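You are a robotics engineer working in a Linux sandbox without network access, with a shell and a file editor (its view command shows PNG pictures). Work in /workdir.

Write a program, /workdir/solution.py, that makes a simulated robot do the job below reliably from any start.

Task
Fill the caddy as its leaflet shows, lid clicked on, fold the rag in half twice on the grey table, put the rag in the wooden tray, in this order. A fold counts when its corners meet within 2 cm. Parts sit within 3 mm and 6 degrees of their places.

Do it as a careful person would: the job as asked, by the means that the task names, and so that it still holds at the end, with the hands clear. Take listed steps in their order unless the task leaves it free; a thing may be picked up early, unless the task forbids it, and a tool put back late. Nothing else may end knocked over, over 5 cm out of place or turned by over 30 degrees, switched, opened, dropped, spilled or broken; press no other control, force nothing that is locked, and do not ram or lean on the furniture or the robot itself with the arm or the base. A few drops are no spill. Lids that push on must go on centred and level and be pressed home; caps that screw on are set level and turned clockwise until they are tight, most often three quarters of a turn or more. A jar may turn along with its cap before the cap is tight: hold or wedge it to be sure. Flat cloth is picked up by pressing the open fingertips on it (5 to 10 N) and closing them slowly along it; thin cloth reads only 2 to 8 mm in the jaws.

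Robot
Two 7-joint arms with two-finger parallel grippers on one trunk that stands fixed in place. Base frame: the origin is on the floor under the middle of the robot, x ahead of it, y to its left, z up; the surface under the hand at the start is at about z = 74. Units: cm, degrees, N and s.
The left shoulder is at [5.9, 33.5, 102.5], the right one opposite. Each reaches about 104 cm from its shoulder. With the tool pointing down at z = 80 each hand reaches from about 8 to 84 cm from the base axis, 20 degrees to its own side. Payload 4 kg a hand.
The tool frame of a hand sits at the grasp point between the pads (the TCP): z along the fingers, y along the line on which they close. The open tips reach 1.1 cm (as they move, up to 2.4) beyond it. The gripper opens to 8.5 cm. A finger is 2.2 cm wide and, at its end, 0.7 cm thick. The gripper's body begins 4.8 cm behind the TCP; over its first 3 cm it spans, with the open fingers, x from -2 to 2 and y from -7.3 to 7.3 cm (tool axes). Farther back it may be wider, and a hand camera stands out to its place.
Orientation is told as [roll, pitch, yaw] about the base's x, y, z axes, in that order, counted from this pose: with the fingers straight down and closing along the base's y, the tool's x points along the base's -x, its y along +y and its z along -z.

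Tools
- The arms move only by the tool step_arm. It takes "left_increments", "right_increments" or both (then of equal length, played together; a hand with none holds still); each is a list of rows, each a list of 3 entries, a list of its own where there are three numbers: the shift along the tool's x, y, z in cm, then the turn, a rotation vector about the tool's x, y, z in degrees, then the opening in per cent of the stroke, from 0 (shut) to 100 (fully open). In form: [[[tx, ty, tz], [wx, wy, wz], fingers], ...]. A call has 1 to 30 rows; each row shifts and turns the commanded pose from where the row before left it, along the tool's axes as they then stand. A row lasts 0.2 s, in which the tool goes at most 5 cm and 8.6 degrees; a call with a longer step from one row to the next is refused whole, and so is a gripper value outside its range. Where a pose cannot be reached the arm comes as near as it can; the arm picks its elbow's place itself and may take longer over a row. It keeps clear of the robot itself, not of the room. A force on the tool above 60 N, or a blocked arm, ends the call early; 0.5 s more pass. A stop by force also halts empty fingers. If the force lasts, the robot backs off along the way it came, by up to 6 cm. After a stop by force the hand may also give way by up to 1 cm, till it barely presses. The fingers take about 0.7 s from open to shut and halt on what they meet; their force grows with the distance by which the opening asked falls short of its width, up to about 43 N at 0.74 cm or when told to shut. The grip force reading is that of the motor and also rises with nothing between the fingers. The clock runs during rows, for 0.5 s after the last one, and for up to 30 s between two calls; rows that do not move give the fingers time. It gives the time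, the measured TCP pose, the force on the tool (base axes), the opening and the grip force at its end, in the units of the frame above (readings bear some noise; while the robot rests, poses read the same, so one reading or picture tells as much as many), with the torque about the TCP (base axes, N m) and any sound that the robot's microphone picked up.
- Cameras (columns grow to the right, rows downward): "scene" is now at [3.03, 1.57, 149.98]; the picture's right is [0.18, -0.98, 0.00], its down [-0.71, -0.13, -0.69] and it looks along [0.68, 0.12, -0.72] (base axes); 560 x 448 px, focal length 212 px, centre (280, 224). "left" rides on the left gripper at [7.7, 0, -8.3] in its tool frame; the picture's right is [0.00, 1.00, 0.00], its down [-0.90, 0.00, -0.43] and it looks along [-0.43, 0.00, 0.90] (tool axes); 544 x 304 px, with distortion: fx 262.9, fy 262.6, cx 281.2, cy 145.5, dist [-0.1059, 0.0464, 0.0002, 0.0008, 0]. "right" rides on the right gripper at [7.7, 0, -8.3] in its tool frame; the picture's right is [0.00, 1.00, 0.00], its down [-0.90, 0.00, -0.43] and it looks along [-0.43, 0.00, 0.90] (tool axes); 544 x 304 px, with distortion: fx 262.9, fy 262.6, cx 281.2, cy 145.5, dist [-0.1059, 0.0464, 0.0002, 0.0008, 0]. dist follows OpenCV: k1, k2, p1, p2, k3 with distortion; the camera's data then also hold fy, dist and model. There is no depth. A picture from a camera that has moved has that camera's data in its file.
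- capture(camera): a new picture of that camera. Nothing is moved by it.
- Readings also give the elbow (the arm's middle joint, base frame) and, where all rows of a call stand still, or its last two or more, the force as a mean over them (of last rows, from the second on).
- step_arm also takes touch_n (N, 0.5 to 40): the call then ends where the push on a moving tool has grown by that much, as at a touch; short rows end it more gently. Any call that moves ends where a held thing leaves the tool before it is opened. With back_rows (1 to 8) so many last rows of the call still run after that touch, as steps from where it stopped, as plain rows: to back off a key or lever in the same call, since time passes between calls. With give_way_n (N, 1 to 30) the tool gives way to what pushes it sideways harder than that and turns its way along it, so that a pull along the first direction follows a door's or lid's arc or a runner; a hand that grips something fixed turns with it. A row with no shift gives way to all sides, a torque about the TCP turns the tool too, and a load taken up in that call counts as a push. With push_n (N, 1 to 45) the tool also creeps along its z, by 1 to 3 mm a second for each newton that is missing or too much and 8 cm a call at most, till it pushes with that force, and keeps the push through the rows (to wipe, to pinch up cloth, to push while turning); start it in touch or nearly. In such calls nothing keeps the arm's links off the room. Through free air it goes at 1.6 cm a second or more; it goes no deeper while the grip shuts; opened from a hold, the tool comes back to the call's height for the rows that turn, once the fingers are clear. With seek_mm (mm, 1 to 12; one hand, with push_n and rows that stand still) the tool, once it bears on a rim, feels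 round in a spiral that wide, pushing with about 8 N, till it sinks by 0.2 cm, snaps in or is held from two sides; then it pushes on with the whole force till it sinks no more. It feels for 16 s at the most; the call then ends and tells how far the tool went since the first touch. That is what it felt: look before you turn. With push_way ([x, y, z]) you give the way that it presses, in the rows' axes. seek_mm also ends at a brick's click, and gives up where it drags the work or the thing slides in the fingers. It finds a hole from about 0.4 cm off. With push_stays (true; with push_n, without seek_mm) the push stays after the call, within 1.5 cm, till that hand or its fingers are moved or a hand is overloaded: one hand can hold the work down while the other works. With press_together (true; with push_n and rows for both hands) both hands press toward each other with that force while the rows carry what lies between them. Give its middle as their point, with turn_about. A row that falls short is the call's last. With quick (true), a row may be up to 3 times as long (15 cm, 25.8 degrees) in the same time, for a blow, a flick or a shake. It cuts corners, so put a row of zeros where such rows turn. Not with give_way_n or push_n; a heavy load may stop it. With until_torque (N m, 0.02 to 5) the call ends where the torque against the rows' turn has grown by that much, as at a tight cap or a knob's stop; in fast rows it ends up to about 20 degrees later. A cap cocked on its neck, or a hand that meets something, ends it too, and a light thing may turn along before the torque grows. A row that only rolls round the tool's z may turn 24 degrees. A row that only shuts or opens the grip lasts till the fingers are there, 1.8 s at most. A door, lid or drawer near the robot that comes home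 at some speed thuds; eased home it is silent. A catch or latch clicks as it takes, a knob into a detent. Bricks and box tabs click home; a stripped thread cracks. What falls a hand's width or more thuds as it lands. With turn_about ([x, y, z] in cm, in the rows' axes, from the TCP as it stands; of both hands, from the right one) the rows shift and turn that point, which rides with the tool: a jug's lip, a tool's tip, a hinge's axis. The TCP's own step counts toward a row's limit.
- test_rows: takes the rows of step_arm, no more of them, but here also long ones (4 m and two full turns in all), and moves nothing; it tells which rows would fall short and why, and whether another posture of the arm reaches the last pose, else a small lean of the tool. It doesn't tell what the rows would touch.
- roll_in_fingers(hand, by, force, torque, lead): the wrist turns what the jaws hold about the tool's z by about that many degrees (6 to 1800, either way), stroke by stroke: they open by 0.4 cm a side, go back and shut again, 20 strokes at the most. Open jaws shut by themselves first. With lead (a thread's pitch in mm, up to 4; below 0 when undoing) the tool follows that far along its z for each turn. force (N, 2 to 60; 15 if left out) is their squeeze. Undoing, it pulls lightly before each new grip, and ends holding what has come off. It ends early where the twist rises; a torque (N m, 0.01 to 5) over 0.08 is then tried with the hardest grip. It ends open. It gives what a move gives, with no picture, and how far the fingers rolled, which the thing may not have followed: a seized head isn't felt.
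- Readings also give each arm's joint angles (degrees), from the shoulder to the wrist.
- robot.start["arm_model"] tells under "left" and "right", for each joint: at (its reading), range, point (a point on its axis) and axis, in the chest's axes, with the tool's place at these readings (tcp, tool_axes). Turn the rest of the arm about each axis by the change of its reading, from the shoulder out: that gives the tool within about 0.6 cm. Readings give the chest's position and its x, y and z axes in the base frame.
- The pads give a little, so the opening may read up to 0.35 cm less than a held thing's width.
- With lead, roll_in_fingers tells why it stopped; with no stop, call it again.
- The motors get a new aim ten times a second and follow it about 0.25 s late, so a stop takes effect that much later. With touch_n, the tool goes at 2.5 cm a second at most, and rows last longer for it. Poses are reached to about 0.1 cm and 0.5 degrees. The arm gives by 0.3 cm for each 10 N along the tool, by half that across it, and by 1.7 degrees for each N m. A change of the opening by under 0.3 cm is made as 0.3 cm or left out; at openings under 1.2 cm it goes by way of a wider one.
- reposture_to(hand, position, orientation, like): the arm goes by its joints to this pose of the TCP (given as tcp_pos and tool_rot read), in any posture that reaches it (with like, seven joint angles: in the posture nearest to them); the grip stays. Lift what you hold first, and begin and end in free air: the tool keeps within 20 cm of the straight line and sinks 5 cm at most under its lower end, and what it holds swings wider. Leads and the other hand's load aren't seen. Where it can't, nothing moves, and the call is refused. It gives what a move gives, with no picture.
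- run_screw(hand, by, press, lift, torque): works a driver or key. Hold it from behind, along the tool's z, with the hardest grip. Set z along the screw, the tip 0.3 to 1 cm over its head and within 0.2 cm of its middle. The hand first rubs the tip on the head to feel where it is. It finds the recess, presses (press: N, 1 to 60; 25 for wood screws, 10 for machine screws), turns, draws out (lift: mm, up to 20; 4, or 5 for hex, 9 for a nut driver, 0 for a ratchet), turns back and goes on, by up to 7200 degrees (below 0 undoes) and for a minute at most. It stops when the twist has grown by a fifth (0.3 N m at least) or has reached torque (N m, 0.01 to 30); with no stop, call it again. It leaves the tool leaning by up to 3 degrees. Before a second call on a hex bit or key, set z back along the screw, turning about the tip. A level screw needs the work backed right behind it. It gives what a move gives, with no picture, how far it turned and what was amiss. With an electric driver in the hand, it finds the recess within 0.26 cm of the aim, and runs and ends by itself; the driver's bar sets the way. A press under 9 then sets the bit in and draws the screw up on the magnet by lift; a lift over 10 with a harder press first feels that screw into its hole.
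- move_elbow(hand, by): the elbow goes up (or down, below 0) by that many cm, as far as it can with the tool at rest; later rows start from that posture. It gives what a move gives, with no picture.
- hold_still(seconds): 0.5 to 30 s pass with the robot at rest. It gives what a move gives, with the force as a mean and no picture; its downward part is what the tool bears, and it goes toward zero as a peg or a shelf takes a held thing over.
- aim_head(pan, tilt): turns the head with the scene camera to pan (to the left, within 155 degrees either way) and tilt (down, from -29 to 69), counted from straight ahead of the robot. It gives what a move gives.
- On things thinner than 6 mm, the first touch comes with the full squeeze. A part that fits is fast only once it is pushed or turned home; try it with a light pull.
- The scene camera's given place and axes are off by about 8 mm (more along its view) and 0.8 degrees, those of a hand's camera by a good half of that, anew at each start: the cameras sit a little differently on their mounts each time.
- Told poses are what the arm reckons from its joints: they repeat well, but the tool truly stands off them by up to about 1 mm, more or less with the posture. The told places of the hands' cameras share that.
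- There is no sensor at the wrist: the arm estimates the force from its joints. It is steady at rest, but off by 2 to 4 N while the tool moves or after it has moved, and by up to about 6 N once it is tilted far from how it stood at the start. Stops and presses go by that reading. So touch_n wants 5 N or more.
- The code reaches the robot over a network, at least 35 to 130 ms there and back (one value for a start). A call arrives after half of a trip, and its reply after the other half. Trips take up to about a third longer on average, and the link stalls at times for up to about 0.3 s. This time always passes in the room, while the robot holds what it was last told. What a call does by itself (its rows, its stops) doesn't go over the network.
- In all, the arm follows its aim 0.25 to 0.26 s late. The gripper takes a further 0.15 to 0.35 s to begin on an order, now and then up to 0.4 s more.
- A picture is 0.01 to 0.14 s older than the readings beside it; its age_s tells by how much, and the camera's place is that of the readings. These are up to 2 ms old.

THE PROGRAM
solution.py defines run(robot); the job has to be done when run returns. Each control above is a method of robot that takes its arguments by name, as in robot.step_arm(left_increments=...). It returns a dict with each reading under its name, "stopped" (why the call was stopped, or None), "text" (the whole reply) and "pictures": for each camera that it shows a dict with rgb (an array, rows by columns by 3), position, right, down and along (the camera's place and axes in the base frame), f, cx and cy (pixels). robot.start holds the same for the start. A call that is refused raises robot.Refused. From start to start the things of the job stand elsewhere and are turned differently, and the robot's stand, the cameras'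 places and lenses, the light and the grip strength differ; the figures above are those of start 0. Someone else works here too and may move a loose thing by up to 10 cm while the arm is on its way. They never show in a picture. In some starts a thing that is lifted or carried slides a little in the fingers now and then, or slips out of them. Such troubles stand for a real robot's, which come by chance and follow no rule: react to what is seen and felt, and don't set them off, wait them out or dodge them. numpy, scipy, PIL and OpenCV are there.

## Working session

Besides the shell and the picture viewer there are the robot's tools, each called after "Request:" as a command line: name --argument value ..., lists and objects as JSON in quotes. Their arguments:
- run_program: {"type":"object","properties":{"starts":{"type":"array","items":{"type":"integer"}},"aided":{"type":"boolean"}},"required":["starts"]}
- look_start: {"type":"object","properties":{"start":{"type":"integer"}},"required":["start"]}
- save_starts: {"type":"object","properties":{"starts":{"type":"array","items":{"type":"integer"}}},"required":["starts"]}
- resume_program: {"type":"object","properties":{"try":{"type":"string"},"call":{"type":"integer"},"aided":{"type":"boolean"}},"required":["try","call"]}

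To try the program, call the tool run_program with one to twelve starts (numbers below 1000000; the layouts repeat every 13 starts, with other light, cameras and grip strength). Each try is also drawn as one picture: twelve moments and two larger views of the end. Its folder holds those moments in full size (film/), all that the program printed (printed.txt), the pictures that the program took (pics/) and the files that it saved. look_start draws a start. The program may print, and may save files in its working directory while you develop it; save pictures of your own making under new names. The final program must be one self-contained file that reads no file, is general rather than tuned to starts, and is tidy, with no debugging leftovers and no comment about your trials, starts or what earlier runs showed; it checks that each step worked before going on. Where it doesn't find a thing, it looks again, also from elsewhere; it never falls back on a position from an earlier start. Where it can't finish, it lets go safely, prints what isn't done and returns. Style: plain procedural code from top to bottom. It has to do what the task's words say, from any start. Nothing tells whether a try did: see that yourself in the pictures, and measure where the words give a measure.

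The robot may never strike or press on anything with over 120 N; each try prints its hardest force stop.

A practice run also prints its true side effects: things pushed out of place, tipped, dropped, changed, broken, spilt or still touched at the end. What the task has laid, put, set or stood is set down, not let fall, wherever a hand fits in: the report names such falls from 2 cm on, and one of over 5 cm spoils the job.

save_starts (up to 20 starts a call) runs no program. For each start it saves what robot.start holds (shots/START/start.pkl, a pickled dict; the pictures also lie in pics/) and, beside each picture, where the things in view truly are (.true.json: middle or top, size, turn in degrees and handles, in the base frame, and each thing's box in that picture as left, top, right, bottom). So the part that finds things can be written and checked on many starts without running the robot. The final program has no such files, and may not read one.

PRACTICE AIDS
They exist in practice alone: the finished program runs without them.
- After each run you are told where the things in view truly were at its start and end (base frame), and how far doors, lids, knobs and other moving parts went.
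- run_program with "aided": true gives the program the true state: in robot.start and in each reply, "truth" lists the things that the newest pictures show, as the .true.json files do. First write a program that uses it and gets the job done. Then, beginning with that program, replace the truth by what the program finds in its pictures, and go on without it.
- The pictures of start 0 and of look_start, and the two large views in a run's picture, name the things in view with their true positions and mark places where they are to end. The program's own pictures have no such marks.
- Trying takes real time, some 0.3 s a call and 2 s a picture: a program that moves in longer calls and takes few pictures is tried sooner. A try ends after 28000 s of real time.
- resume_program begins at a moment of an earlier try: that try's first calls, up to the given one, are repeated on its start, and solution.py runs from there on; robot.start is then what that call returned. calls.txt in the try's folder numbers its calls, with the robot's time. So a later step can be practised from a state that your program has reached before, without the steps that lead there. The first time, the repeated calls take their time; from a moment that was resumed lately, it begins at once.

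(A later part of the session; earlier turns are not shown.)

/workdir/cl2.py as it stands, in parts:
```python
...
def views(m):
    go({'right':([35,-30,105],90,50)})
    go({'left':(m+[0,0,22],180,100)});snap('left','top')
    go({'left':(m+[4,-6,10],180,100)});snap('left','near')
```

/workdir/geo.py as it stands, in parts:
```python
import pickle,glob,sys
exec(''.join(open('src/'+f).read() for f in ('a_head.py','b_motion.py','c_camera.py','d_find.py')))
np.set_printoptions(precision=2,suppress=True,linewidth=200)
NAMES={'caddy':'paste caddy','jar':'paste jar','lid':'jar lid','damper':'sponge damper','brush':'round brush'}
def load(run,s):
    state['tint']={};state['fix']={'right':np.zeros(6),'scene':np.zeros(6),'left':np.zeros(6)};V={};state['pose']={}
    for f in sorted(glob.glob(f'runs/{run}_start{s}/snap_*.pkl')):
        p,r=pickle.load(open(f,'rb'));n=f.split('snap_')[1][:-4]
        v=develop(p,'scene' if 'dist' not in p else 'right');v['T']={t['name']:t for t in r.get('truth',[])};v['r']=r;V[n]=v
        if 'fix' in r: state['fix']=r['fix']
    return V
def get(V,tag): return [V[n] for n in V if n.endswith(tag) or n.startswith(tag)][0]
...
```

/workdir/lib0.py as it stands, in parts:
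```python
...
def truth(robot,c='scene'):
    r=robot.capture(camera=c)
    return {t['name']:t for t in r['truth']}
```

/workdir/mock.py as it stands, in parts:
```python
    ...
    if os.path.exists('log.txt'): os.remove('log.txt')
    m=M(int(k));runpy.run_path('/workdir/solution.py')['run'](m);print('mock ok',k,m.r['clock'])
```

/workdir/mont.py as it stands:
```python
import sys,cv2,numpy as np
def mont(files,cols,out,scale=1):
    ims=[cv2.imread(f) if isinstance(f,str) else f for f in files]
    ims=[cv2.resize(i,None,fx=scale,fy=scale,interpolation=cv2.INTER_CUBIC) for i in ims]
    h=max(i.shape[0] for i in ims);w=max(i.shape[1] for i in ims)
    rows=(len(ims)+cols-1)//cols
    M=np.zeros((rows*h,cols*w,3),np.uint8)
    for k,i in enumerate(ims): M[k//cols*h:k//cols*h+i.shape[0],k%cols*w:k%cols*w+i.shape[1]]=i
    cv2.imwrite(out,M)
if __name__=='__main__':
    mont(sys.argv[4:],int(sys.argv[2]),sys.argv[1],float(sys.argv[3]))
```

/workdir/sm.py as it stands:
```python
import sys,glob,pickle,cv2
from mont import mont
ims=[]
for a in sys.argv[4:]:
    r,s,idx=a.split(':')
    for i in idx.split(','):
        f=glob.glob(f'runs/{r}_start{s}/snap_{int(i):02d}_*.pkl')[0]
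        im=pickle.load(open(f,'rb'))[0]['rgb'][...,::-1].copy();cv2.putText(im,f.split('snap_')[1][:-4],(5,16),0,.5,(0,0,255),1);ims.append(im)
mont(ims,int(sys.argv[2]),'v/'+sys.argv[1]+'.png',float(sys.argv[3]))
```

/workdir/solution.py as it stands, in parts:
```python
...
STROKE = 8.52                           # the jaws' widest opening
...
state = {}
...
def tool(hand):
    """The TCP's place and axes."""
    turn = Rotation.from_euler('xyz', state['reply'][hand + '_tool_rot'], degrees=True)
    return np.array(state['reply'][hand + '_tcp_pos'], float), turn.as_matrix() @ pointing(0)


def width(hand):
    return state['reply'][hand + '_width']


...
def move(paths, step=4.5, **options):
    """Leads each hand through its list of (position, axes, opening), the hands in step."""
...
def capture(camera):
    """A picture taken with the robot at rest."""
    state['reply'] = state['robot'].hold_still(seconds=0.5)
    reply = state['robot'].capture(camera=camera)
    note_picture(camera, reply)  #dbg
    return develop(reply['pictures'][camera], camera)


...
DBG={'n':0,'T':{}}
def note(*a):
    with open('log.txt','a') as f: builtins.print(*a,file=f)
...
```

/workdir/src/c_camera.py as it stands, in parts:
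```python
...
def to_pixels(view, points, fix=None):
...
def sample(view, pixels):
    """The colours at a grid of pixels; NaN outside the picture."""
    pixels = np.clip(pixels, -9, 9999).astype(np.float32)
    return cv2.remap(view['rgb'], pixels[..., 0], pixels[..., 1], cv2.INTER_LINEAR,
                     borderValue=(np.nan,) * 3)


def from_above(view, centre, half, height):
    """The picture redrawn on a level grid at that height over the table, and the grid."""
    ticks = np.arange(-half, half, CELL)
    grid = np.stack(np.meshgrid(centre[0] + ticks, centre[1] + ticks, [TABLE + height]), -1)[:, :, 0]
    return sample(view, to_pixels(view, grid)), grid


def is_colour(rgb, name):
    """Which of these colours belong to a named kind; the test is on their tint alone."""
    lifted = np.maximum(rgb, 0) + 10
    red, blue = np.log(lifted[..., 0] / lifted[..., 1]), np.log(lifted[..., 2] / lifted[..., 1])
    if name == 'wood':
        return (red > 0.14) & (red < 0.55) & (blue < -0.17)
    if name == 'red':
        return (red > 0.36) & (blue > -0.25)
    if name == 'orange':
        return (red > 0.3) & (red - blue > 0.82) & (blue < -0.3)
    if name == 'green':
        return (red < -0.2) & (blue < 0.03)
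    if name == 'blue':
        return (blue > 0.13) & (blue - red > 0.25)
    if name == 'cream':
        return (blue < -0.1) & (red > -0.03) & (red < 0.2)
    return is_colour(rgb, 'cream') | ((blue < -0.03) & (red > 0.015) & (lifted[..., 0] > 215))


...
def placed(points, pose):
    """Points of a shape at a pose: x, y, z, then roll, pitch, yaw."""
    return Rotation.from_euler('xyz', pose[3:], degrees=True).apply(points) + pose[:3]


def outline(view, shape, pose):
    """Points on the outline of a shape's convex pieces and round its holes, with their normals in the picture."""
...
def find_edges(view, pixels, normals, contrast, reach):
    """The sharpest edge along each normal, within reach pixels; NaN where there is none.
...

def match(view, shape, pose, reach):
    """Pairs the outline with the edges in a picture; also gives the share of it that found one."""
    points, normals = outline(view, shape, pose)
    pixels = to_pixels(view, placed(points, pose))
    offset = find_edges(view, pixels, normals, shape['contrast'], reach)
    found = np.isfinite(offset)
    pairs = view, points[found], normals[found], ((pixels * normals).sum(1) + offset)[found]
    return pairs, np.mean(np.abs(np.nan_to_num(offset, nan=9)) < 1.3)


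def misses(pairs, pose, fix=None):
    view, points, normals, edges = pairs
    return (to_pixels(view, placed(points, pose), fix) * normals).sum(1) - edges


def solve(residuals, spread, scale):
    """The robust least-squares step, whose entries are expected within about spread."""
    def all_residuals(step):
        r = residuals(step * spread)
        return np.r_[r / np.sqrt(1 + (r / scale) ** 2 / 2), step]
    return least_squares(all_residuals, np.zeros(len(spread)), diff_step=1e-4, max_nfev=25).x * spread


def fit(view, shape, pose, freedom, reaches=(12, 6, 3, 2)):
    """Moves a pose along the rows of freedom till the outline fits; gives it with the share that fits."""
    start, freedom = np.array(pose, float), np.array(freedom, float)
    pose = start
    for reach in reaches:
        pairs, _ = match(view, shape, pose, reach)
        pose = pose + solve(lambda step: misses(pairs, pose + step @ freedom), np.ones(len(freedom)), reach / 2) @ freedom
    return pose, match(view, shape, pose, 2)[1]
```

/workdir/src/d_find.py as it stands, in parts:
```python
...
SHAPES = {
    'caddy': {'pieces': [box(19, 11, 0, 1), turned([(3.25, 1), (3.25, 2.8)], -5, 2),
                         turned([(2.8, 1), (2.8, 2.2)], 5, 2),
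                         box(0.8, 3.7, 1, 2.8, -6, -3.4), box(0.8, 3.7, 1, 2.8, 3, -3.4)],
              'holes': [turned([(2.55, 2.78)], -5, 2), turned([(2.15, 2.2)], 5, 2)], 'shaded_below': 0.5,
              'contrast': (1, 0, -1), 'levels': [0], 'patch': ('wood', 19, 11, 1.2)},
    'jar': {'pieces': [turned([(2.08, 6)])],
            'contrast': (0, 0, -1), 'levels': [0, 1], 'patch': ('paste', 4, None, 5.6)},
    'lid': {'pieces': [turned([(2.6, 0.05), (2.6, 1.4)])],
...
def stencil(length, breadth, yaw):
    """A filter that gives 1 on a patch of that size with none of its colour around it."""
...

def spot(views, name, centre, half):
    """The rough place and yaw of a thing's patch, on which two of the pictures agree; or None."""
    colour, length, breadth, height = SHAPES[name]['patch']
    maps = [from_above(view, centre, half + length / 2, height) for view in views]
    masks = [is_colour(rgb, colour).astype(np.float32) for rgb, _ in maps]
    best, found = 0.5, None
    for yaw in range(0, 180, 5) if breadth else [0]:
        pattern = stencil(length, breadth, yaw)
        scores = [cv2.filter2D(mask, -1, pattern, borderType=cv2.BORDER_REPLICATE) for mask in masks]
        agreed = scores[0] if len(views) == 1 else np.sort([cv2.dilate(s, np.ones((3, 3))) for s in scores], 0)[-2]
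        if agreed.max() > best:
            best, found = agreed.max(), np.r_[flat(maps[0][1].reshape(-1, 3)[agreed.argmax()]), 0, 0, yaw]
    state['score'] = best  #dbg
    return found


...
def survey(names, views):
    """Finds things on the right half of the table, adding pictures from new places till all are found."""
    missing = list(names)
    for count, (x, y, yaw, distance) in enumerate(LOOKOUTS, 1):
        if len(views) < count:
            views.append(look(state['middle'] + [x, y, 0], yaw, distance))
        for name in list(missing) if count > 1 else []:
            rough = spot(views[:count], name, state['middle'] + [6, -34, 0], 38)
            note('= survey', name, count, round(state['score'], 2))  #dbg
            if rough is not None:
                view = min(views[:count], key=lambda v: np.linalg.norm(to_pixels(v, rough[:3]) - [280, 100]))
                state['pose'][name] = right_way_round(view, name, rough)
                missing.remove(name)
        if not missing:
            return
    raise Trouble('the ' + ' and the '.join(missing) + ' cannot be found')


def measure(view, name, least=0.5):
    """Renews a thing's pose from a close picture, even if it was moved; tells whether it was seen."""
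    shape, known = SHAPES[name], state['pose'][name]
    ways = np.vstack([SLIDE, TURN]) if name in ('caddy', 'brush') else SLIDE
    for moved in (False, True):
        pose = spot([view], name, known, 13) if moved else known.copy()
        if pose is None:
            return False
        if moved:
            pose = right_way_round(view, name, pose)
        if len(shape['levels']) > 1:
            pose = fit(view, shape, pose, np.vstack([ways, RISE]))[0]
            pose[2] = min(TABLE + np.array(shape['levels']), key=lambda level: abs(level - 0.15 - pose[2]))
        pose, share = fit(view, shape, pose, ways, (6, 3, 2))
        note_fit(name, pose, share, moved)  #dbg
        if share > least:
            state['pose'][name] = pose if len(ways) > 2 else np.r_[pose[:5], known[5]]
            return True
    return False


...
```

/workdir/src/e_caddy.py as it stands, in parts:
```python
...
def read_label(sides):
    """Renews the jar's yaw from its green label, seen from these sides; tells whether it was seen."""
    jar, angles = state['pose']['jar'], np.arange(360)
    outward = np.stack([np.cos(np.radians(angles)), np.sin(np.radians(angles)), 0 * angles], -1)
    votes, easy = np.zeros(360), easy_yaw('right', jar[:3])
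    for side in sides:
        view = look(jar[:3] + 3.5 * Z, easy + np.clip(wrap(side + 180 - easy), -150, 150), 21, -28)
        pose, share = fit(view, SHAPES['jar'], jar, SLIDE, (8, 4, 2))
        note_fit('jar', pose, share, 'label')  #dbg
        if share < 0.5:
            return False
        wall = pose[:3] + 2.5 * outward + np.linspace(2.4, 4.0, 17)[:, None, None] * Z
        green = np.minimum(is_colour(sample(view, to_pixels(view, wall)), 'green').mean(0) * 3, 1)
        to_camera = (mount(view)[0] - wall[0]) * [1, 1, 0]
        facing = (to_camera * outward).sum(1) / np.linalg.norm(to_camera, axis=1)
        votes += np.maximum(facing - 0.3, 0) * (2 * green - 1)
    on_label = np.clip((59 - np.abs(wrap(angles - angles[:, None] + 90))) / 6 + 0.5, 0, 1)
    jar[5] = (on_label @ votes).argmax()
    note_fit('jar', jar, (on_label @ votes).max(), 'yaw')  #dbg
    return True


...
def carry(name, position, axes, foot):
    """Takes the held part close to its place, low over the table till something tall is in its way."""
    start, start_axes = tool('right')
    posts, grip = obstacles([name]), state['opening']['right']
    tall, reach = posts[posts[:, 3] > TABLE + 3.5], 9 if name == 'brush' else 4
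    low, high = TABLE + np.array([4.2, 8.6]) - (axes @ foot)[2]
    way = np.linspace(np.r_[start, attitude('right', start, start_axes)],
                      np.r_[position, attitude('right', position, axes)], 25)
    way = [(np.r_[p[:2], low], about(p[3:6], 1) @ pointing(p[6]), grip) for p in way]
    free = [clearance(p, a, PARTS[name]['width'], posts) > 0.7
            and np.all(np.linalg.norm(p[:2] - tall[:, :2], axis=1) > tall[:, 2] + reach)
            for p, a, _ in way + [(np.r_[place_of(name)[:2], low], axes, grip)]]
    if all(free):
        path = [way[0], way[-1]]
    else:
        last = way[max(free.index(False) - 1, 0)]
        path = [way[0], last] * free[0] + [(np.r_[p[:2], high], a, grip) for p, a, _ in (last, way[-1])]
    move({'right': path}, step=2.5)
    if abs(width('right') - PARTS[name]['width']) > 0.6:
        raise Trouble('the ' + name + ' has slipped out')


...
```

View /workdir/v/a.png

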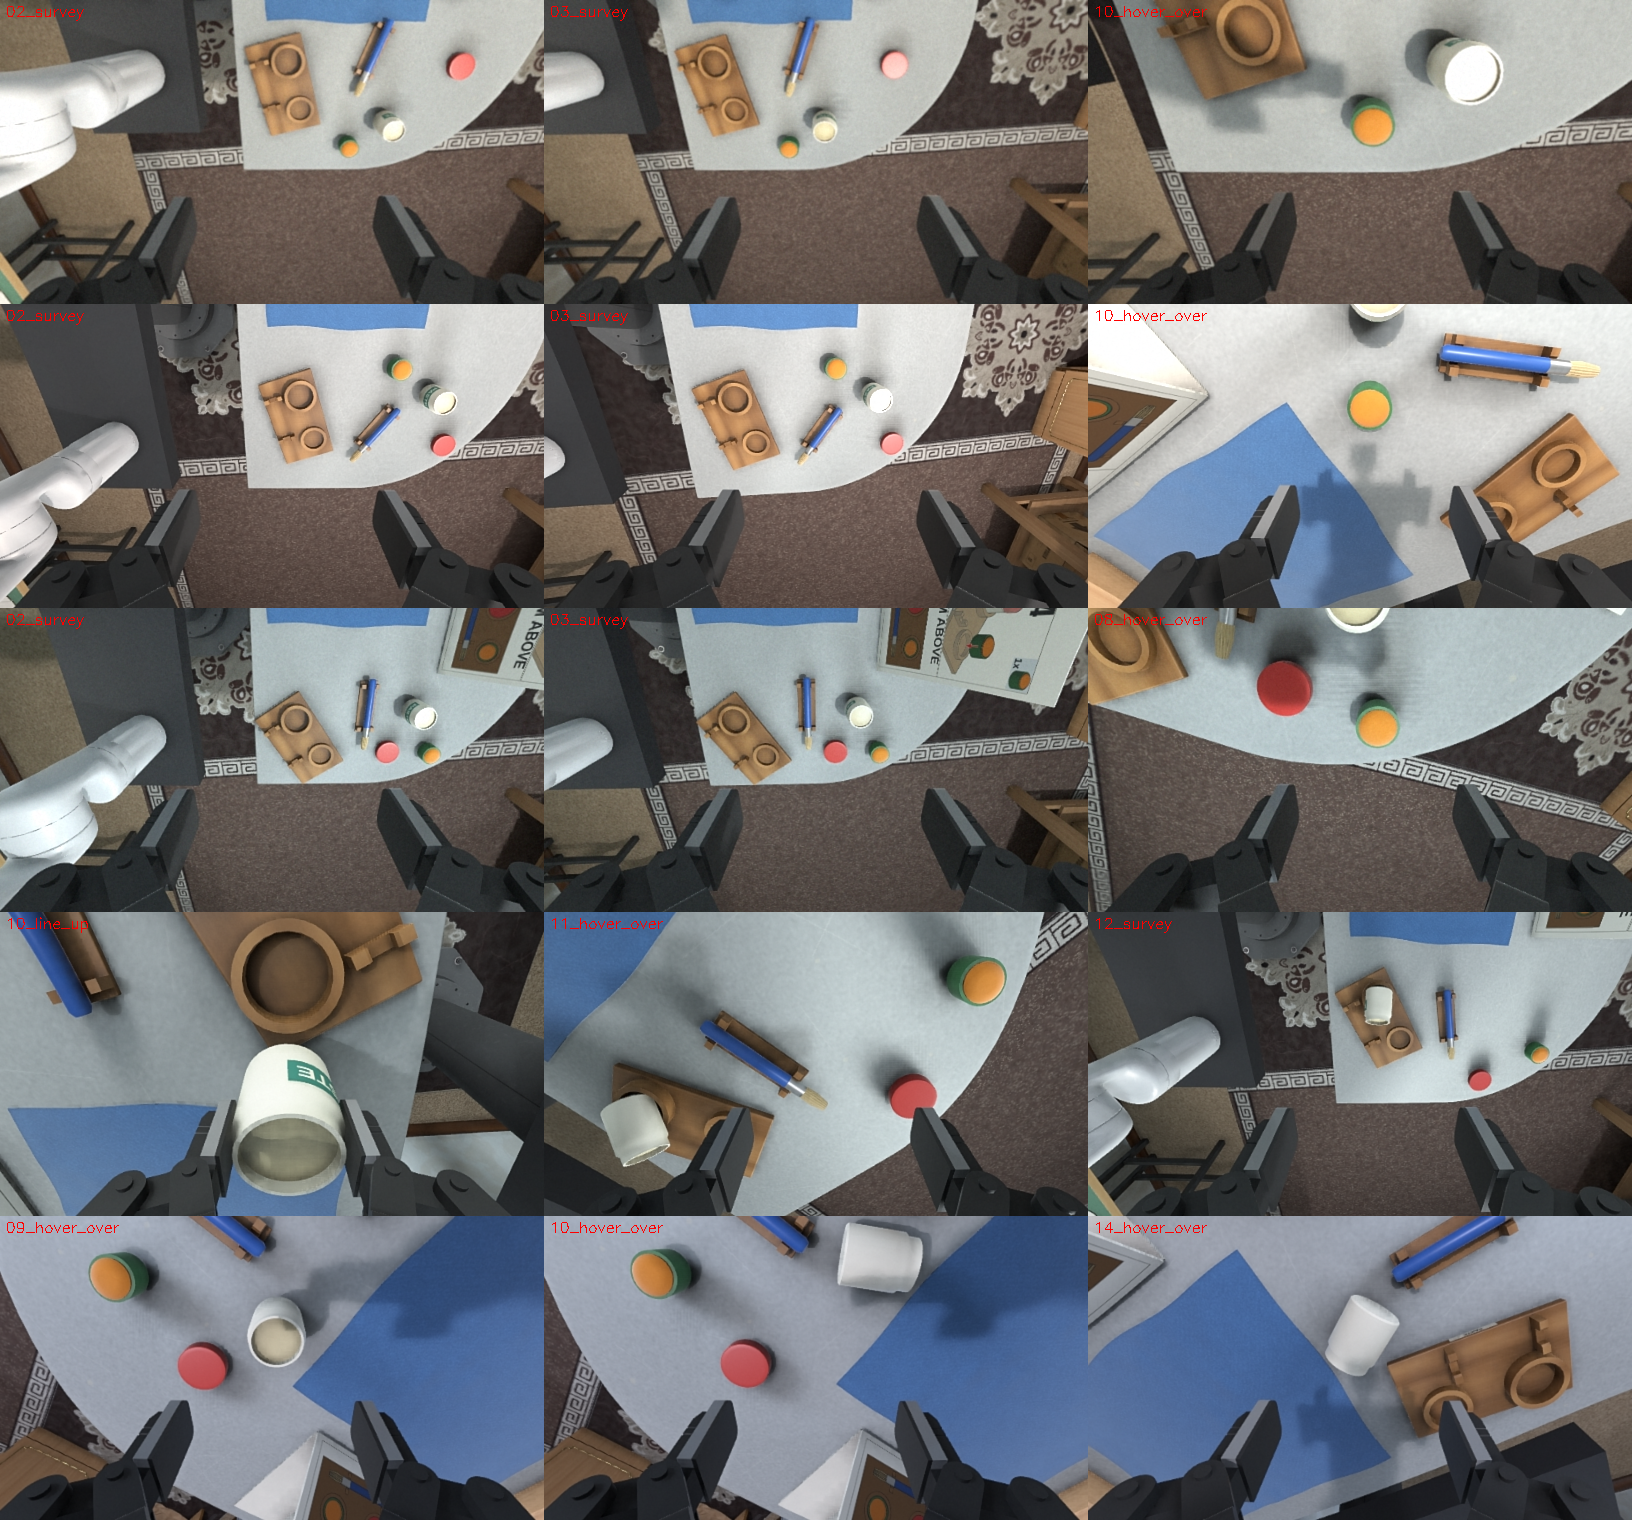

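```bash
cd /workdir && for s in 55 63; do grep -B9 -A3 -m1 '^!!' runs/032_start$s/log.txt | cut -c1-175; grep -m1 '^!!' runs/032_start$s/log.txt | cut -c170-700;  done; sed -n 36,50p runs/032_start55/calls.txt | cut -c1-200; grep -h 'slip \[' runs/032_start*/log.txt; grep -hE 'lid|jaws' runs/032_start59/log.txt | cut -c1-150; grep -hE '^= (touch|SEEK|check|fit [0-9]+ caddy  )' runs/032_start5[23469]/log.txt | cut -c1-150
```

```text
  t=59.5  | r [67.72 -31.57 83.56] [-0.1 0.1 -141.2] F[0.6 1.9 -0.9] w7.51 J[6 53 11 63 -10 65 43]  
  t=61.9 {'touch_n': 8} | r [67.66 -31.44 79.4] [-0.1 0.1 -141.2] F[0.2 1.0 2.0] w7.51 J[6 55 10 66 -10 60 44]  
  t=64.3  | r [67.66 -31.45 79.42] [0.0 0.1 -141.2] F[0.1 1.0 2.0] w4.97 J[6 55 10 66 -10 60 44]  
  t=65.5  | r [67.71 -31.46 80.61] [0.0 0.1 -141.2] F[0.6 0.6 -1.9] w4.97 J[6 54 10 65 -10 61 43]  
  t=69.7  | r [45.75 -19.09 83.61] [-0.1 0.3 87.1] F[0.6 0.8 -0.8] w4.97 J[51 38 47 110 -36 48 -78]  
  picture 10 line_up
= fit 10 jar held 0.98 err [-0.07 -0.14  0.03] -1.2 slip [-0.15  0.07  0.03]
= fit 10 caddy  0.31 err [ 0.03 -0.08  0.  ] -0.2
  t=72.2  | r [45.38 -24.97 83.6] [-0.1 -0.4 86.3] F[0.9 1.7 -0.4] w4.24 J[43 35 46 114 -36 46 -70]  
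!!  t=72.6  | r [45.39 -24.96 83.58] [0.0 -0.3 86.3] F[1.0 1.8 -0.1] w3.87 J[43 35 46 114 -36 46 -70] stopped in row 1 (right hand): the held thing left the tool; the commande
!! again jar stopped in row 1 (right hand): the held thing left the tool; the commanded pose is now the measured one
  t=74.4  | r [45.39 -24.96 83.58] [0.0 -0.3 86.3] F[1.0 1.8 -0.2] w5.36 J[43 35 46 114 -36 46 -70]  
  t=75.8  | r [45.32 -25.03 91.6] [-0.1 -0.3 86.4] F[0.2 0.8 -1.1] w5.36 J[49 27 53 108 -26 58 -78]  
mmanded pose is now the measured one ['stopped in row 1 (right hand): the held thing left the tool; the commanded pose is now the measured one']
= plan jar [  2.86  39.     0.   312.53]
  t=59.5  | r [55.26 -25.87 91.16] [-2.2 2.4 68.7] F[0.4 2.8 -0.5] w7.52 J[36 37 43 90 -24 62 -100]  
  t=61.0  | r [55.44 -26.3 91.43] [-0.1 0.0 39.1] F[-0.7 -0.5 0.4] w7.52 J[36 39 49 88 -31 67 -122]  
  picture 9 hover_over
= fit 9 jar  1.00 err [ 0.07 -0.04  0.  ] 1.0
  t=63.1  | r [55.68 -26.04 83.52] [-0.1 0.1 39.1] F[-1.3 0.2 0.5] w7.52 J[34 45 45 93 -36 57 -119]  
  t=65.5 {'touch_n': 8} | r [55.64 -26.03 79.41] [-0.1 0.0 38.7] F[0.2 0.1 0.2] w7.52 J[33 49 42 95 -39 52 -117]  
  t=67.8  | r [55.62 -26.04 79.46] [-0.1 0.1 38.6] F[0.0 0.2 0.9] w4.96 J[33 48 42 95 -39 52 -117]  
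  t=69.0  | r [55.61 -26.08 80.61] [-0.1 0.0 38.6] F[0.4 0.2 -1.1] w4.96 J[33 48 43 95 -38 53 -117]  
!!  t=72.1  | r [49.58 -32.18 83.65] [0.2 -0.1 132.8] F[0.2 2.3 0.2] w3.92 J[14 33 19 106 -15 44 -34] stopped in row 14 (right hand): the held thing left the tool; the command
!! again jar stopped in row 14 (right hand): the held thing left the tool; the commanded pose is now the measured one
  t=73.8  | r [49.59 -32.18 83.63] [0.2 -0.1 132.7] F[0.5 2.5 -0.7] w5.44 J[14 33 19 106 -15 44 -34]  
  t=75.4  | r [49.62 -32.18 91.69] [0.1 -0.1 132.7] F[1.2 2.5 -0.3] w5.44 J[16 26 22 100 -11 56 -37]  
ommanded pose is now the measured one ['stopped in row 14 (right hand): the held thing left the tool; the commanded pose is now the measured one']
36 70.8 s capture
37 72.2 s step_arm
38 72.6 s step_arm
39 74.4 s step_arm
40 75.8 s step_arm
41 80.1 s step_arm
42 81.1 s hold_still
43 81.2 s capture
44 84.4 s step_arm
45 85.5 s hold_still
46 85.6 s capture
47 87.0 s step_arm
48 88.1 s hold_still
49 88.2 s capture
50 95.0 s step_arm
= fit 11 jar held 0.92 err [0.03 0.   0.06] -0.2 slip [-0.29 -0.03 -0.04]
= fit 12 jar held 0.90 err [-0.13 -0.12  0.01] -1.1 slip [ 0.12  0.06 -0.  ]
= fit 12 jar held 1.00 err [-0.11  0.04  0.11] -2.3 slip [-0.01 -0.    0.08]
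= fit 10 jar held 0.98 err [-0.07 -0.14  0.03] -1.2 slip [-0.15  0.07  0.03]
= fit 15 jar held 0.94 err [-0.1  -0.13  0.17] 1.4 slip [ 0.08 -0.02 -0.11]
= fit 12 jar held 0.85 err [-0.04 -0.02  0.14] -0.0 slip [ 0.09 -0.05  0.05]
= fit 58 jar held 1.00 err [ 0.   -0.06  0.11] -0.8 slip [-0.02  0.04  0.02]
= fit 61 jar held 1.00 err [-0.02 -0.08  0.02] -1.0 slip [ 0.01  0.06 -0.07]
= fit 64 jar held 1.00 err [-0.03  0.    0.02] -0.9 slip [ 0.02  0.03 -0.02]
= fit 67 jar held 1.00 err [-0.06 -0.05  0.07] -1.0 slip [ 0.08  0.05 -0.07]
= survey lid 2 1.0
= plan lid [  3.59 170.     0.   180.  ]
= fit 16 lid  0.92 err [-0.02 -0.07  0.  ] 97.0
!! again lid the jaws missed the lid
= plan lid [  3.59 170.     0.   180.  ]
= fit 17 lid  0.00 err [ 6.3  -3.34  0.  ] 96.0
= fit 17 lid True 0.96 err [-0.01 -0.12  0.  ] 96.0
= plan lid [  3.54 140.     0.   180.  ]
= fit 18 lid  1.00 err [-0.02 -0.12  0.  ] 96.0
= fit 11 caddy  0.54 err [ 0.19 -0.05  0.  ] -0.1
= touch jar [-0.01  0.    1.47] [-1.1, 2.6, -2.5] False
= SEEK jar [-0.09 -0.51  0.04] None
= fit 12 caddy  0.83 err [ 0.06 -0.03  0.  ] -0.1
= check jar [-0.12 -0.08  0.  ] 3.1
= fit 12 caddy  0.31 err [-0.01 -0.12  0.  ] -0.2
= touch jar [-0.    0.01  0.03] [-0.6, -1.1, 0.0] False
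= fit 13 caddy  0.43 err [-0.07 -0.19  0.  ] -0.2
= check jar [-0.01  0.04  0.  ] 1.2
= fit 12 caddy  0.43 err [ 0.04 -0.03  0.  ] -0.4
= touch jar [-0.02 -0.03  0.14] [-0.9, -1.5, 2.3] False
= fit 13 caddy  0.86 err [0.02 0.01 0.  ] -0.3
= check jar [ 0.   -0.03  0.  ] 2.3
= fit 15 caddy  0.72 err [-0.11 -0.07  0.  ] 0.4
= touch jar [-0.02 -0.04  0.16] [0.1, 0.3, 1.7] False
= fit 16 caddy  0.87 err [-0.14 -0.03  0.  ] 0.3
= check jar [-0.02 -0.01  0.  ] -1.3
= fit 12 caddy  0.31 err [ 0.05 -0.08  0.  ] 0.0
= touch jar [0.03 0.   0.12] [-0.6, -0.5, 1.0] False
= fit 13 caddy  0.56 err [ 0.02 -0.09  0.  ] -0.2
= check jar [0.02 0.   0.  ] -0.8
```

```bash
cd /workdir && cat > build.py <<'E'
import sys,glob,re
final='final' in sys.argv
fs=[f for f in sorted(glob.glob('/workdir/src/*.py')) if not(final and 'debug' in f)]
s=''.join(open(f).read() for f in fs)
if final: s=''.join(l for l in s.splitlines(True) if not l.rstrip().endswith('#dbg'))
else:
    for a in sys.argv[1:]: s+='\n'+open(a).read()
    s+='''
_run=run
def run(robot):
    import traceback
    try: _run(robot)
    except Exception as e:
        note('!! CRASH',traceback.format_exc().replace('\\n',' | ')[-700:]);builtins.print('CRASH',repr(e)[:100])
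def print(*a): note('= PRINT',*a)
'''
open('/workdir/solution.py','w').write(s.rstrip()+'\n');print(len(s.splitlines()),'lines')
E
cat > x1.py <<'E'
def run(robot):
    state.update(robot=robot, reply=robot.start, opening={'left':STROKE,'right':4.1}, tint={}, pose={},
                 fix={'right': np.zeros(6), 'scene': np.zeros(6)}, seated=[], taken=None, snapped=False)
    p,R=tool('right')
    try:
        for k in range(8):
            move({'right':[(p+[0,16*(1-k%2),0],R,4.1)]},step=2.5)
            capture('right');t=DBG['now'].get('paste jar');note('=',state['reply']['clock'],width('right'),state['reply']['right_finger_force'],tool('right')[0],t)
    except Trouble as e:
        capture('right');t=DBG['now'].get('paste jar');note('= stop',state['reply']['clock'],width('right'),state['reply']['right_finger_force'],tool('right')[0],t)
    capture('scene')
E
python3 build.py x1.py; grep -n -E ' (67|69|72)\.[0-9] s' runs/032_start63/calls.txt
```

```text
858 lines
33:33 67.8 s step_arm
34:34 69.0 s step_arm
35:35 72.1 s step_arm
```

Request:
resume_program --try "032_start63" --call 34 --aided true

```text
start 63: the program ran to its end; ended at 92 s after 23 calls; force stops 1, the hardest at 60 N; side effects: pc jar is still touched; picture: runs/033_start63/film.png
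truly, at the start (base frame, cm): paste caddy middle [36.8, -35.0, 75.4], turned 83.0 degrees; paste jar middle [55.7, -26.0, 77.0], turned 168.0 degrees; sponge damper middle [61.2, -40.3, 75.7], turned -16.0 degrees; round brush middle [51.5, -38.7, 75.9], turned -89.0 degrees; jar lid middle [64.6, -29.1, 74.7], turned -86.0 degrees; rag middle [45.3, -2.2, 74.1], its own corners [[29.1, 16.0, 74.1], [30.6, -20.2, 74.1], [60.6, -19.8, 74.1], [59.1, 16.3, 74.3]], 100% lying open; grey table top [55.3, -4.0, 74.0], turned -90.0 degrees; wooden tray top [44.3, 31.5, 74.5], turned -90.0 degrees; brush rest middle [51.3, -37.2, 74.9], turned -89.0 degrees; leaflet middle [72.6, 8.0, 87.3], turned -89.0 degrees; wooden tray middle [44.3, 31.5, 75.5], turned -90.0 degrees
truly, at the end (base frame, cm): paste caddy middle [36.8, -35.0, 75.4], turned 83.0 degrees; paste jar middle [56.1, -11.7, 77.1], turned 165.0 degrees; sponge damper middle [61.2, -40.3, 75.7], turned -16.0 degrees; round brush middle [51.5, -38.7, 75.9], turned -89.0 degrees; jar lid middle [64.6, -29.1, 74.7], turned -86.0 degrees; rag middle [50.1, -6.9, 74.5], its own corners [[32.7, 7.6, 74.1], [43.3, -24.4, 74.1], [64.2, -18.4, 74.1], [62.8, 8.0, 74.3]], 75% lying open; grey table top [55.3, -4.0, 74.0], turned -90.0 degrees; wooden tray top [44.3, 31.5, 74.5], turned -90.0 degrees; leaflet middle [72.6, 8.0, 87.3], turned -89.0 degrees; brush rest middle [51.3, -37.2, 74.9], turned -89.0 degrees; wooden tray middle [44.3, 31.5, 75.5], turned -90.0 degrees
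```

```bash
cd /workdir && cut -c1-260 runs/033_start63/log.txt; rm -f v/a.png; python3 sm.py a 3 .8 033:63:1,2,3,4,5,6
```

```text
  t=70.9  | r [55.59 -10.06 80.68] [-0.2 0.1 38.6] F[0.7 -0.7 2.7] w4.99 J[48 52 43 84 -38 59 -137]  
  picture 1 run
= 72.0 4.99 32.2 [ 55.58 -10.07  80.68] {'name': 'paste jar', 'centre': [55.1, -10.3, 77.1], 'size': [5.0, 5.0, 6.0], 'yaw': 172.0, 'tilt': 1, 'foot_top_z': [74.1, 80.1]}
  t=74.6  | r [55.77 -26.0 81.08] [0.3 -0.5 39.0] F[-0.5 1.7 12.8] w4.48 J[33 47 43 94 -39 54 -117]  
  picture 2 run
= 75.7 4.48 19.3 [ 55.77 -26.    81.09] {'name': 'paste jar', 'centre': [55.4, -26.1, 77.1], 'size': [5.0, 5.0, 6.0], 'yaw': 168.0, 'tilt': 1, 'foot_top_z': [74.0, 80.1]}
  t=77.6  | r [55.76 -10.54 81.08] [-0.5 0.4 38.2] F[-2.1 -6.2 22.0] w4.48 J[48 52 44 84 -38 60 -138]  
  picture 3 run
= 78.7 4.48 19.2 [ 55.72 -10.5   81.08] {'name': 'paste jar', 'centre': [55.3, -10.7, 77.1], 'size': [5.0, 5.0, 6.0], 'yaw': 167.0, 'tilt': 1, 'foot_top_z': [74.0, 80.1]}
  t=80.7  | r [56.13 -25.1 81.11] [-0.3 -1.3 39.0] F[1.6 7.9 31.0] w4.48 J[34 47 42 94 -39 53 -118]  
  picture 4 run
= 81.7 4.48 19.3 [ 56.16 -25.13  81.11] {'name': 'paste jar', 'centre': [55.8, -25.3, 77.1], 'size': [5.0, 5.0, 6.0], 'yaw': 167.0, 'tilt': 0, 'foot_top_z': [74.1, 80.1]}
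  t=83.7  | r [55.58 -11.32 81.03] [-0.3 1.0 38.0] F[-5.4 -9.3 42.3] w4.51 J[48 52 45 84 -39 61 -137]  
  picture 5 run
= 84.8 4.51 19.7 [ 55.52 -11.12  81.05] {'name': 'paste jar', 'centre': [55.1, -11.4, 77.1], 'size': [5.0, 5.0, 6.0], 'yaw': 166.0, 'tilt': 0, 'foot_top_z': [74.0, 80.1]}
  t=86.6  | r [55.8 -24.5 81.02] [0.5 -1.2 39.3] F[-2.0 13.1 48.3] w4.56 J[34 47 42 94 -39 54 -117]  
  picture 6 run
= 87.7 4.61 22.2 [ 55.23 -25.07  81.  ] {'name': 'paste jar', 'centre': [54.8, -25.3, 77.1], 'size': [5.0, 5.0, 6.0], 'yaw': 167.0, 'tilt': 1, 'foot_top_z': [74.0, 80.1]}
!!  t=90.1  | r [56.49 -11.46 81.16] [-0.9 -0.2 38.3] F[1.8 2.1 4.0] w4.45 J[47 52 44 84 -38 59 -136] stopped in row 7 (right hand): the force on the tool passed its limit at 60 N (the readings are from after the stop); the commanded pose is now the measured o
  picture 7 run
= stop 91.1 4.45 20.2 [ 56.52 -11.47  81.16] {'name': 'paste jar', 'centre': [56.1, -11.7, 77.1], 'size': [5.0, 5.0, 6.0], 'yaw': 165.0, 'tilt': 1, 'foot_top_z': [74.0, 80.1]}
  picture 8 run
```

View /workdir/v/a.png

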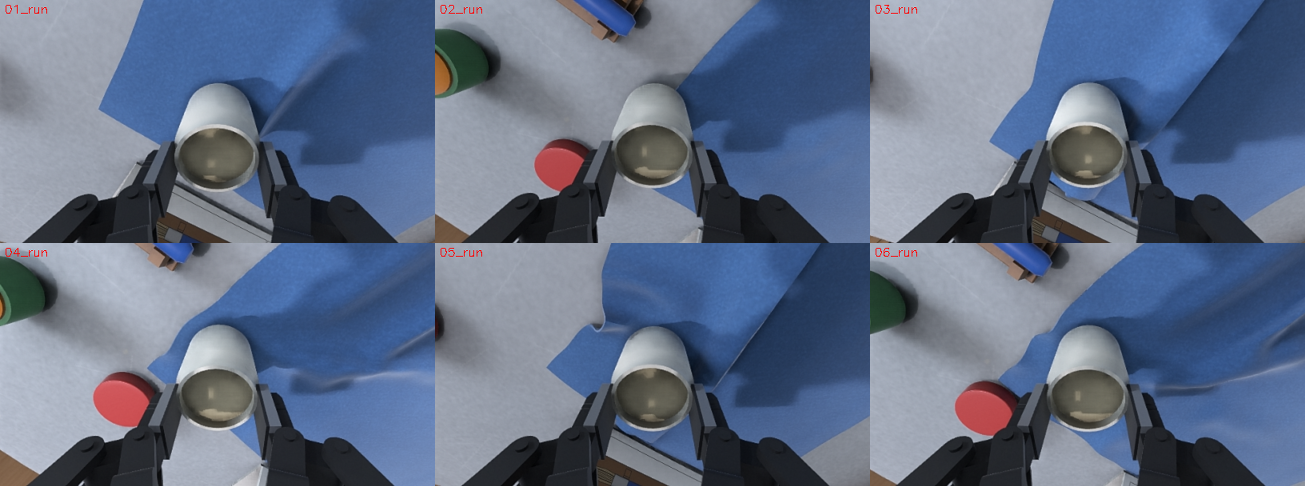

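```bash
cd /workdir && cat > ed.py <<'E'
def sub(f,a,b,n=1):
    f='/workdir/src/'+f;s=open(f).read();assert s.count(a)>=1,(f,a);open(f,'w').write(s.replace(a,b) if n==0 else s.replace(a,b,n))
def between(f,a,b,new):
    f='/workdir/src/'+f;s=open(f).read();i=s.index(a);j=s.index(b,i+1) if b else len(s);open(f,'w').write(s[:i]+new+s[j:])
E
python3 - <<'E'
from ed import *
sub('e_caddy.py',"path = [way[0], last] * free[0] + [","path = ([way[0], last] if free[0] else []) + [")
sub('c_camera.py',"""    return is_colour(rgb, 'cream') | ((blue < -0.03) & (red > 0.015) & (lifted[..., 0] > 215))""",
"""    if name == 'paste':
        return is_colour(rgb, 'cream') | ((blue < -0.03) & (red > 0.015) & (red < 0.2) & (lifted[..., 0] > 215))
    if name == 'sponge':
        return is_colour(rgb, 'green') | is_colour(rgb, 'orange')
    pale = (np.abs(red) < 0.12) & (np.abs(blue) < 0.15) & (rgb[..., 1] > 70)
    return pale & (rgb[..., 1] > 1.08 * np.median(np.r_[rgb[..., 1][pale], 255]))""")
sub('c_camera.py','''"""Which of these colours belong to a named kind; the test is on their tint alone."""''','''"""Which of these colours belong to a named kind, by their tint; white is what outshines the table."""''')
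between('c_camera.py','def match','def misses','''def match(view, shape, pose, reach):
    """Pairs the outline with the edges in a picture; also gives the share of it in view that found one."""
    points, normals = outline(view, shape, pose)
    pixels = to_pixels(view, placed(points, pose))
    offset = find_edges(view, pixels, normals, shape['contrast'], reach)
    found = np.isfinite(offset)
    pairs = view, points[found], normals[found], ((pixels * normals).sum(1) + offset)[found]
    in_view = np.isfinite(sample(view, pixels[None])[0, :, 0]).sum()
    return pairs, np.sum(np.abs(offset[found]) < 1.3) / max(in_view, 0.4 * len(points))


''')
between('c_camera.py','def fit(',None,'''def fit(views, shape, pose, freedom, reaches=(12, 6, 3, 2)):
    """Moves a pose along the rows of freedom till the outline fits; gives it with the share that fits."""
    for reach in reaches:
        pairs = [match(view, shape, pose, reach)[0] for view in views]
        step = solve(lambda s: np.concatenate([misses(p, pose + s @ freedom) for p in pairs]),
                     np.ones(len(freedom)), reach / 2)
        pose = pose + step @ freedom
    return pose, np.mean([match(view, shape, pose, 2)[1] for view in views])


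''')
sub('d_find.py','fit(view, ','fit([view], ',0);sub('e_caddy.py','fit(view, ','fit([view], ',0)
sub('d_find.py','''def spot(views, name, centre, half):
    """The rough place and yaw of a thing's patch, on which two of the pictures agree; or None."""
    colour, length, breadth, height = SHAPES[name]['patch']''','''def spot(views, patch, centre, half, least=0.5):
    """The rough place and yaw of a patch, on which two of the pictures agree; or None."""
    colour, length, breadth, height = patch''')
sub('d_find.py','best, found = 0.5, None','best, found = least, None')
sub('d_find.py',"spot(views[:count], name, ","spot(views[:count], SHAPES[name]['patch'], ")
sub('d_find.py',"spot([view], name, ","spot([view], shape['patch'], ")
E
cat > g14.py <<'E'
from geo import *
ims=[]
for s,idx in ((55,('12','13')),(63,('11','12')),(63,('14','17')),(58,('02','03')),(61,('02','03')),(62,('02','03'))):
    V=load('032',s);vs=[get(V,i) for i in idx];t=vs[0]['T']['paste jar'];c=np.array(t['centre'])
    for patch in (('white',5,None,3.5),('paste',4,None,5.6)):
        r=spot(vs,patch,c+[3,-3,0],14,0.05);print(s,patch[0],None if r is None else (r[:3]-c)[:2],round(state['score'],2),t['tilt'])
    for v in vs:
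        rgb,_=from_above(v,c+[3,-3,0],17,3.5);im=np.clip(np.nan_to_num(rgb),0,255).astype(np.uint8)[...,::-1].copy();m=im.copy();m[is_colour(rgb,'white')]=(0,0,255);ims.append(np.vstack([im,m]))
cv2.imwrite('v/a.png',np.hstack([i[:340,:170] for i in ims]))
E
rm -f v/a.png; python3 g14.py
```

```text
55 white [0.5 0.3] 0.76 58
55 paste [ 0.8 -1.6] 0.66 58
63 white [ 0.5 -0.9] 0.84 90
63 paste [ 0.6 -0.8] 0.77 90
63 white [-0.5  0.9] 0.68 90
63 paste [ 1.  -2.4] 0.6 90
58 white [ 0.1 -0.9] 0.3 0
58 paste [ 0.2 -0.6] 0.35 0
61 white [ 1.5 -0.9] 0.79 0
61 paste [-9.2  5.6] 0.29 0
62 white [ 1.1 -1.1] 0.84 0
62 paste [ 0.6 -0.8] 0.49 0
```

View /workdir/v/a.png

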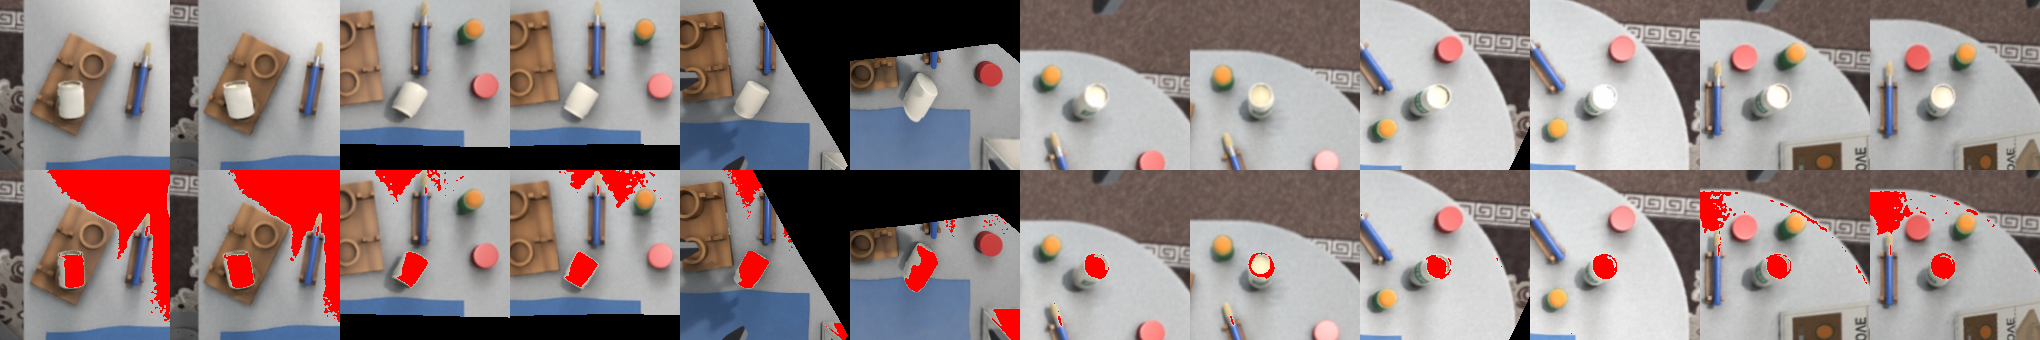

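```bash
cd /workdir && python3 - <<'E'
from ed import *
between('c_camera.py',"    if name == 'paste':","\n\n# -----","""    if name == 'sponge':
        return is_colour(rgb, 'green') | is_colour(rgb, 'orange')
    pale = (np.abs(red) < 0.17) & (blue < 0.17) & (blue > -0.45) & (rgb[..., 1] > 70)
    around = cv2.blur(np.where(pale[..., None], np.dstack([rgb[..., 0], blue, pale]), 0), (81, 81))
    table_red, table_blue = np.moveaxis(around[..., :2] / (around[..., 2:] + 1e-6), -1, 0)
    return pale & (rgb[..., 0] / (table_red + 1) + 1.3 * (table_blue - blue) > 1.1)
""")
sub('c_camera.py','white is what outshines the table','white is brighter and warmer than the table')
sub('d_find.py',"('paste', 4, None, 5.6)","('white', 4.4, None, 5.6)")
E
cat > g15.py <<'E'
from geo import *
import sys
def scores(vs,patch,centre,half,truth):
    colour,length,breadth,height=patch
    maps=[from_above(v,centre,half+length/2,height) for v in vs];masks=[is_colour(r,colour).astype(np.float32) for r,_ in maps];best=None
    for yaw in range(0,180,5) if breadth else [0]:
        p=stencil(length,breadth,yaw);sc=[cv2.filter2D(m,-1,p,borderType=cv2.BORDER_REPLICATE) for m in masks]
        a=sc[0] if len(vs)==1 else np.sort([cv2.dilate(s,np.ones((3,3))) for s in sc],0)[-2];best=a if best is None else np.maximum(best,a)
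    d=np.linalg.norm(maps[0][1][...,:2]-truth[:2],axis=2);far=np.where(d>length/2+4,best,0);k=np.unravel_index(far.argmax(),far.shape)
    return f"{best[d<4].max():.2f}/{far.max():.2f}"+(str(maps[0][1][k][:2].round()) if far.max()>.4 else '')
if __name__=='__main__':
  for run,s in [('032',s) for s in range(52,64)]+[('031',40),('031',47)]:
    V=load(run,s);vs=[get(V,'02'),get(V,'03')];T={**vs[0]['T'],**vs[1]['T']};mid=np.array(get(V,'01')['T']['rag']['centre'])
    o=f'{s} '+' '.join(n+' '+scores(vs,SHAPES[n]['patch'],mid+[6,-34,0],38,np.array(T[NAMES[n]]['centre'])) for n in ('jar','lid','damper','brush'))
    h=[V[n] for n in V if 'hover' in n][0];c=np.array(h['T'].get('paste jar',T['paste jar'])['centre'])
    print(o,'| hover',scores([h],SHAPES['jar']['patch'],c,13,c))
  for s,idx in ((55,('12','13')),(63,('11','12')),(63,('14','17'))):
    V=load('032',s);vs=[get(V,i) for i in idx];c=np.array(vs[0]['T']['paste jar']['centre']);print(s,scores(vs,('white',5,None,3.5),c,15,c))
E
python3 g15.py
```

```text
52 jar 0.95/0.52[ 58. -35.] lid 0.11/0.00 damper 0.84/0.53[86. -5.] brush 1.00/0.57[49. -4.] | hover 0.86/0.55[ 64. -16.]
53 jar 0.99/0.66[ 74. -47.] lid 1.00/0.00 damper 0.78/0.50[ 80. -20.] brush 1.00/0.57[ 47. -17.] | hover 0.77/0.77[ 58. -29.]
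54 jar 0.85/0.67[ 69. -12.] lid 0.98/0.00 damper 0.79/0.02 brush 0.79/0.81[ 43. -11.] | hover 0.90/0.53[79. -8.]
55 jar 0.57/0.61[ 39. -45.] lid 1.00/0.00 damper 0.79/0.00 brush 1.00/0.57[ 65. -10.] | hover 0.66/0.61[ 56. -18.]
56 jar 0.98/0.55[ 34. -18.] lid 0.99/0.00 damper 0.48/0.15 brush 0.99/0.69[ 62. -17.] | hover 0.64/0.62[ 45. -26.]
57 jar 0.72/0.64[ 74. -43.] lid 1.00/0.00 damper 0.81/0.00 brush 0.99/0.89[ 52. -25.] | hover 0.80/0.68[ 62. -42.]
58 jar 0.94/0.54[ 40. -51.] lid 0.16/0.00 damper 0.75/0.00 brush 0.81/0.57[ 37. -21.] | hover 0.96/0.78[ 46. -40.]
59 jar 0.84/0.59[ 71. -28.] lid 1.00/0.00 damper 0.75/0.04 brush 1.00/0.78[ 42. -21.] | hover 0.87/0.60[ 81. -26.]
60 jar 0.87/0.51[ 60. -45.] lid 0.99/0.00 damper 0.91/0.06 brush 1.00/0.57[ 46. -12.] | hover 0.69/0.68[ 85. -14.]
61 jar 0.89/0.62[ 75. -36.] lid 0.80/0.00 damper 0.45/0.02 brush 1.00/0.57[65. -7.] | hover 0.24/0.43[ 69. -29.]
62 jar 0.95/0.54[ 72. -36.] lid 1.00/0.12 damper 0.73/0.43[ 74. -16.] brush 1.00/0.82[ 39. -10.] | hover 0.38/0.70[ 56. -38.]
63 jar 0.94/0.55[ 31. -51.] lid 1.00/0.00 damper 0.80/0.01 brush 0.97/0.59[ 36. -19.] | hover 0.78/0.56[ 67. -15.]
40 jar 0.93/0.64[ 74. -46.] lid 1.00/0.00 damper 0.77/0.37 brush 1.00/0.95[ 48. -20.] | hover 0.00/0.50[ 79. -18.]
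47 jar 0.85/0.63[ 39. -20.] lid 0.98/0.00 damper 0.92/0.02 brush 1.00/0.32 | hover 0.72/0.65[ 76. -15.]
55 0.72/0.68[ 38. -12.]
63 0.81/0.55[ 65. -33.]
63 0.74/0.46[ 31. -25.]
```

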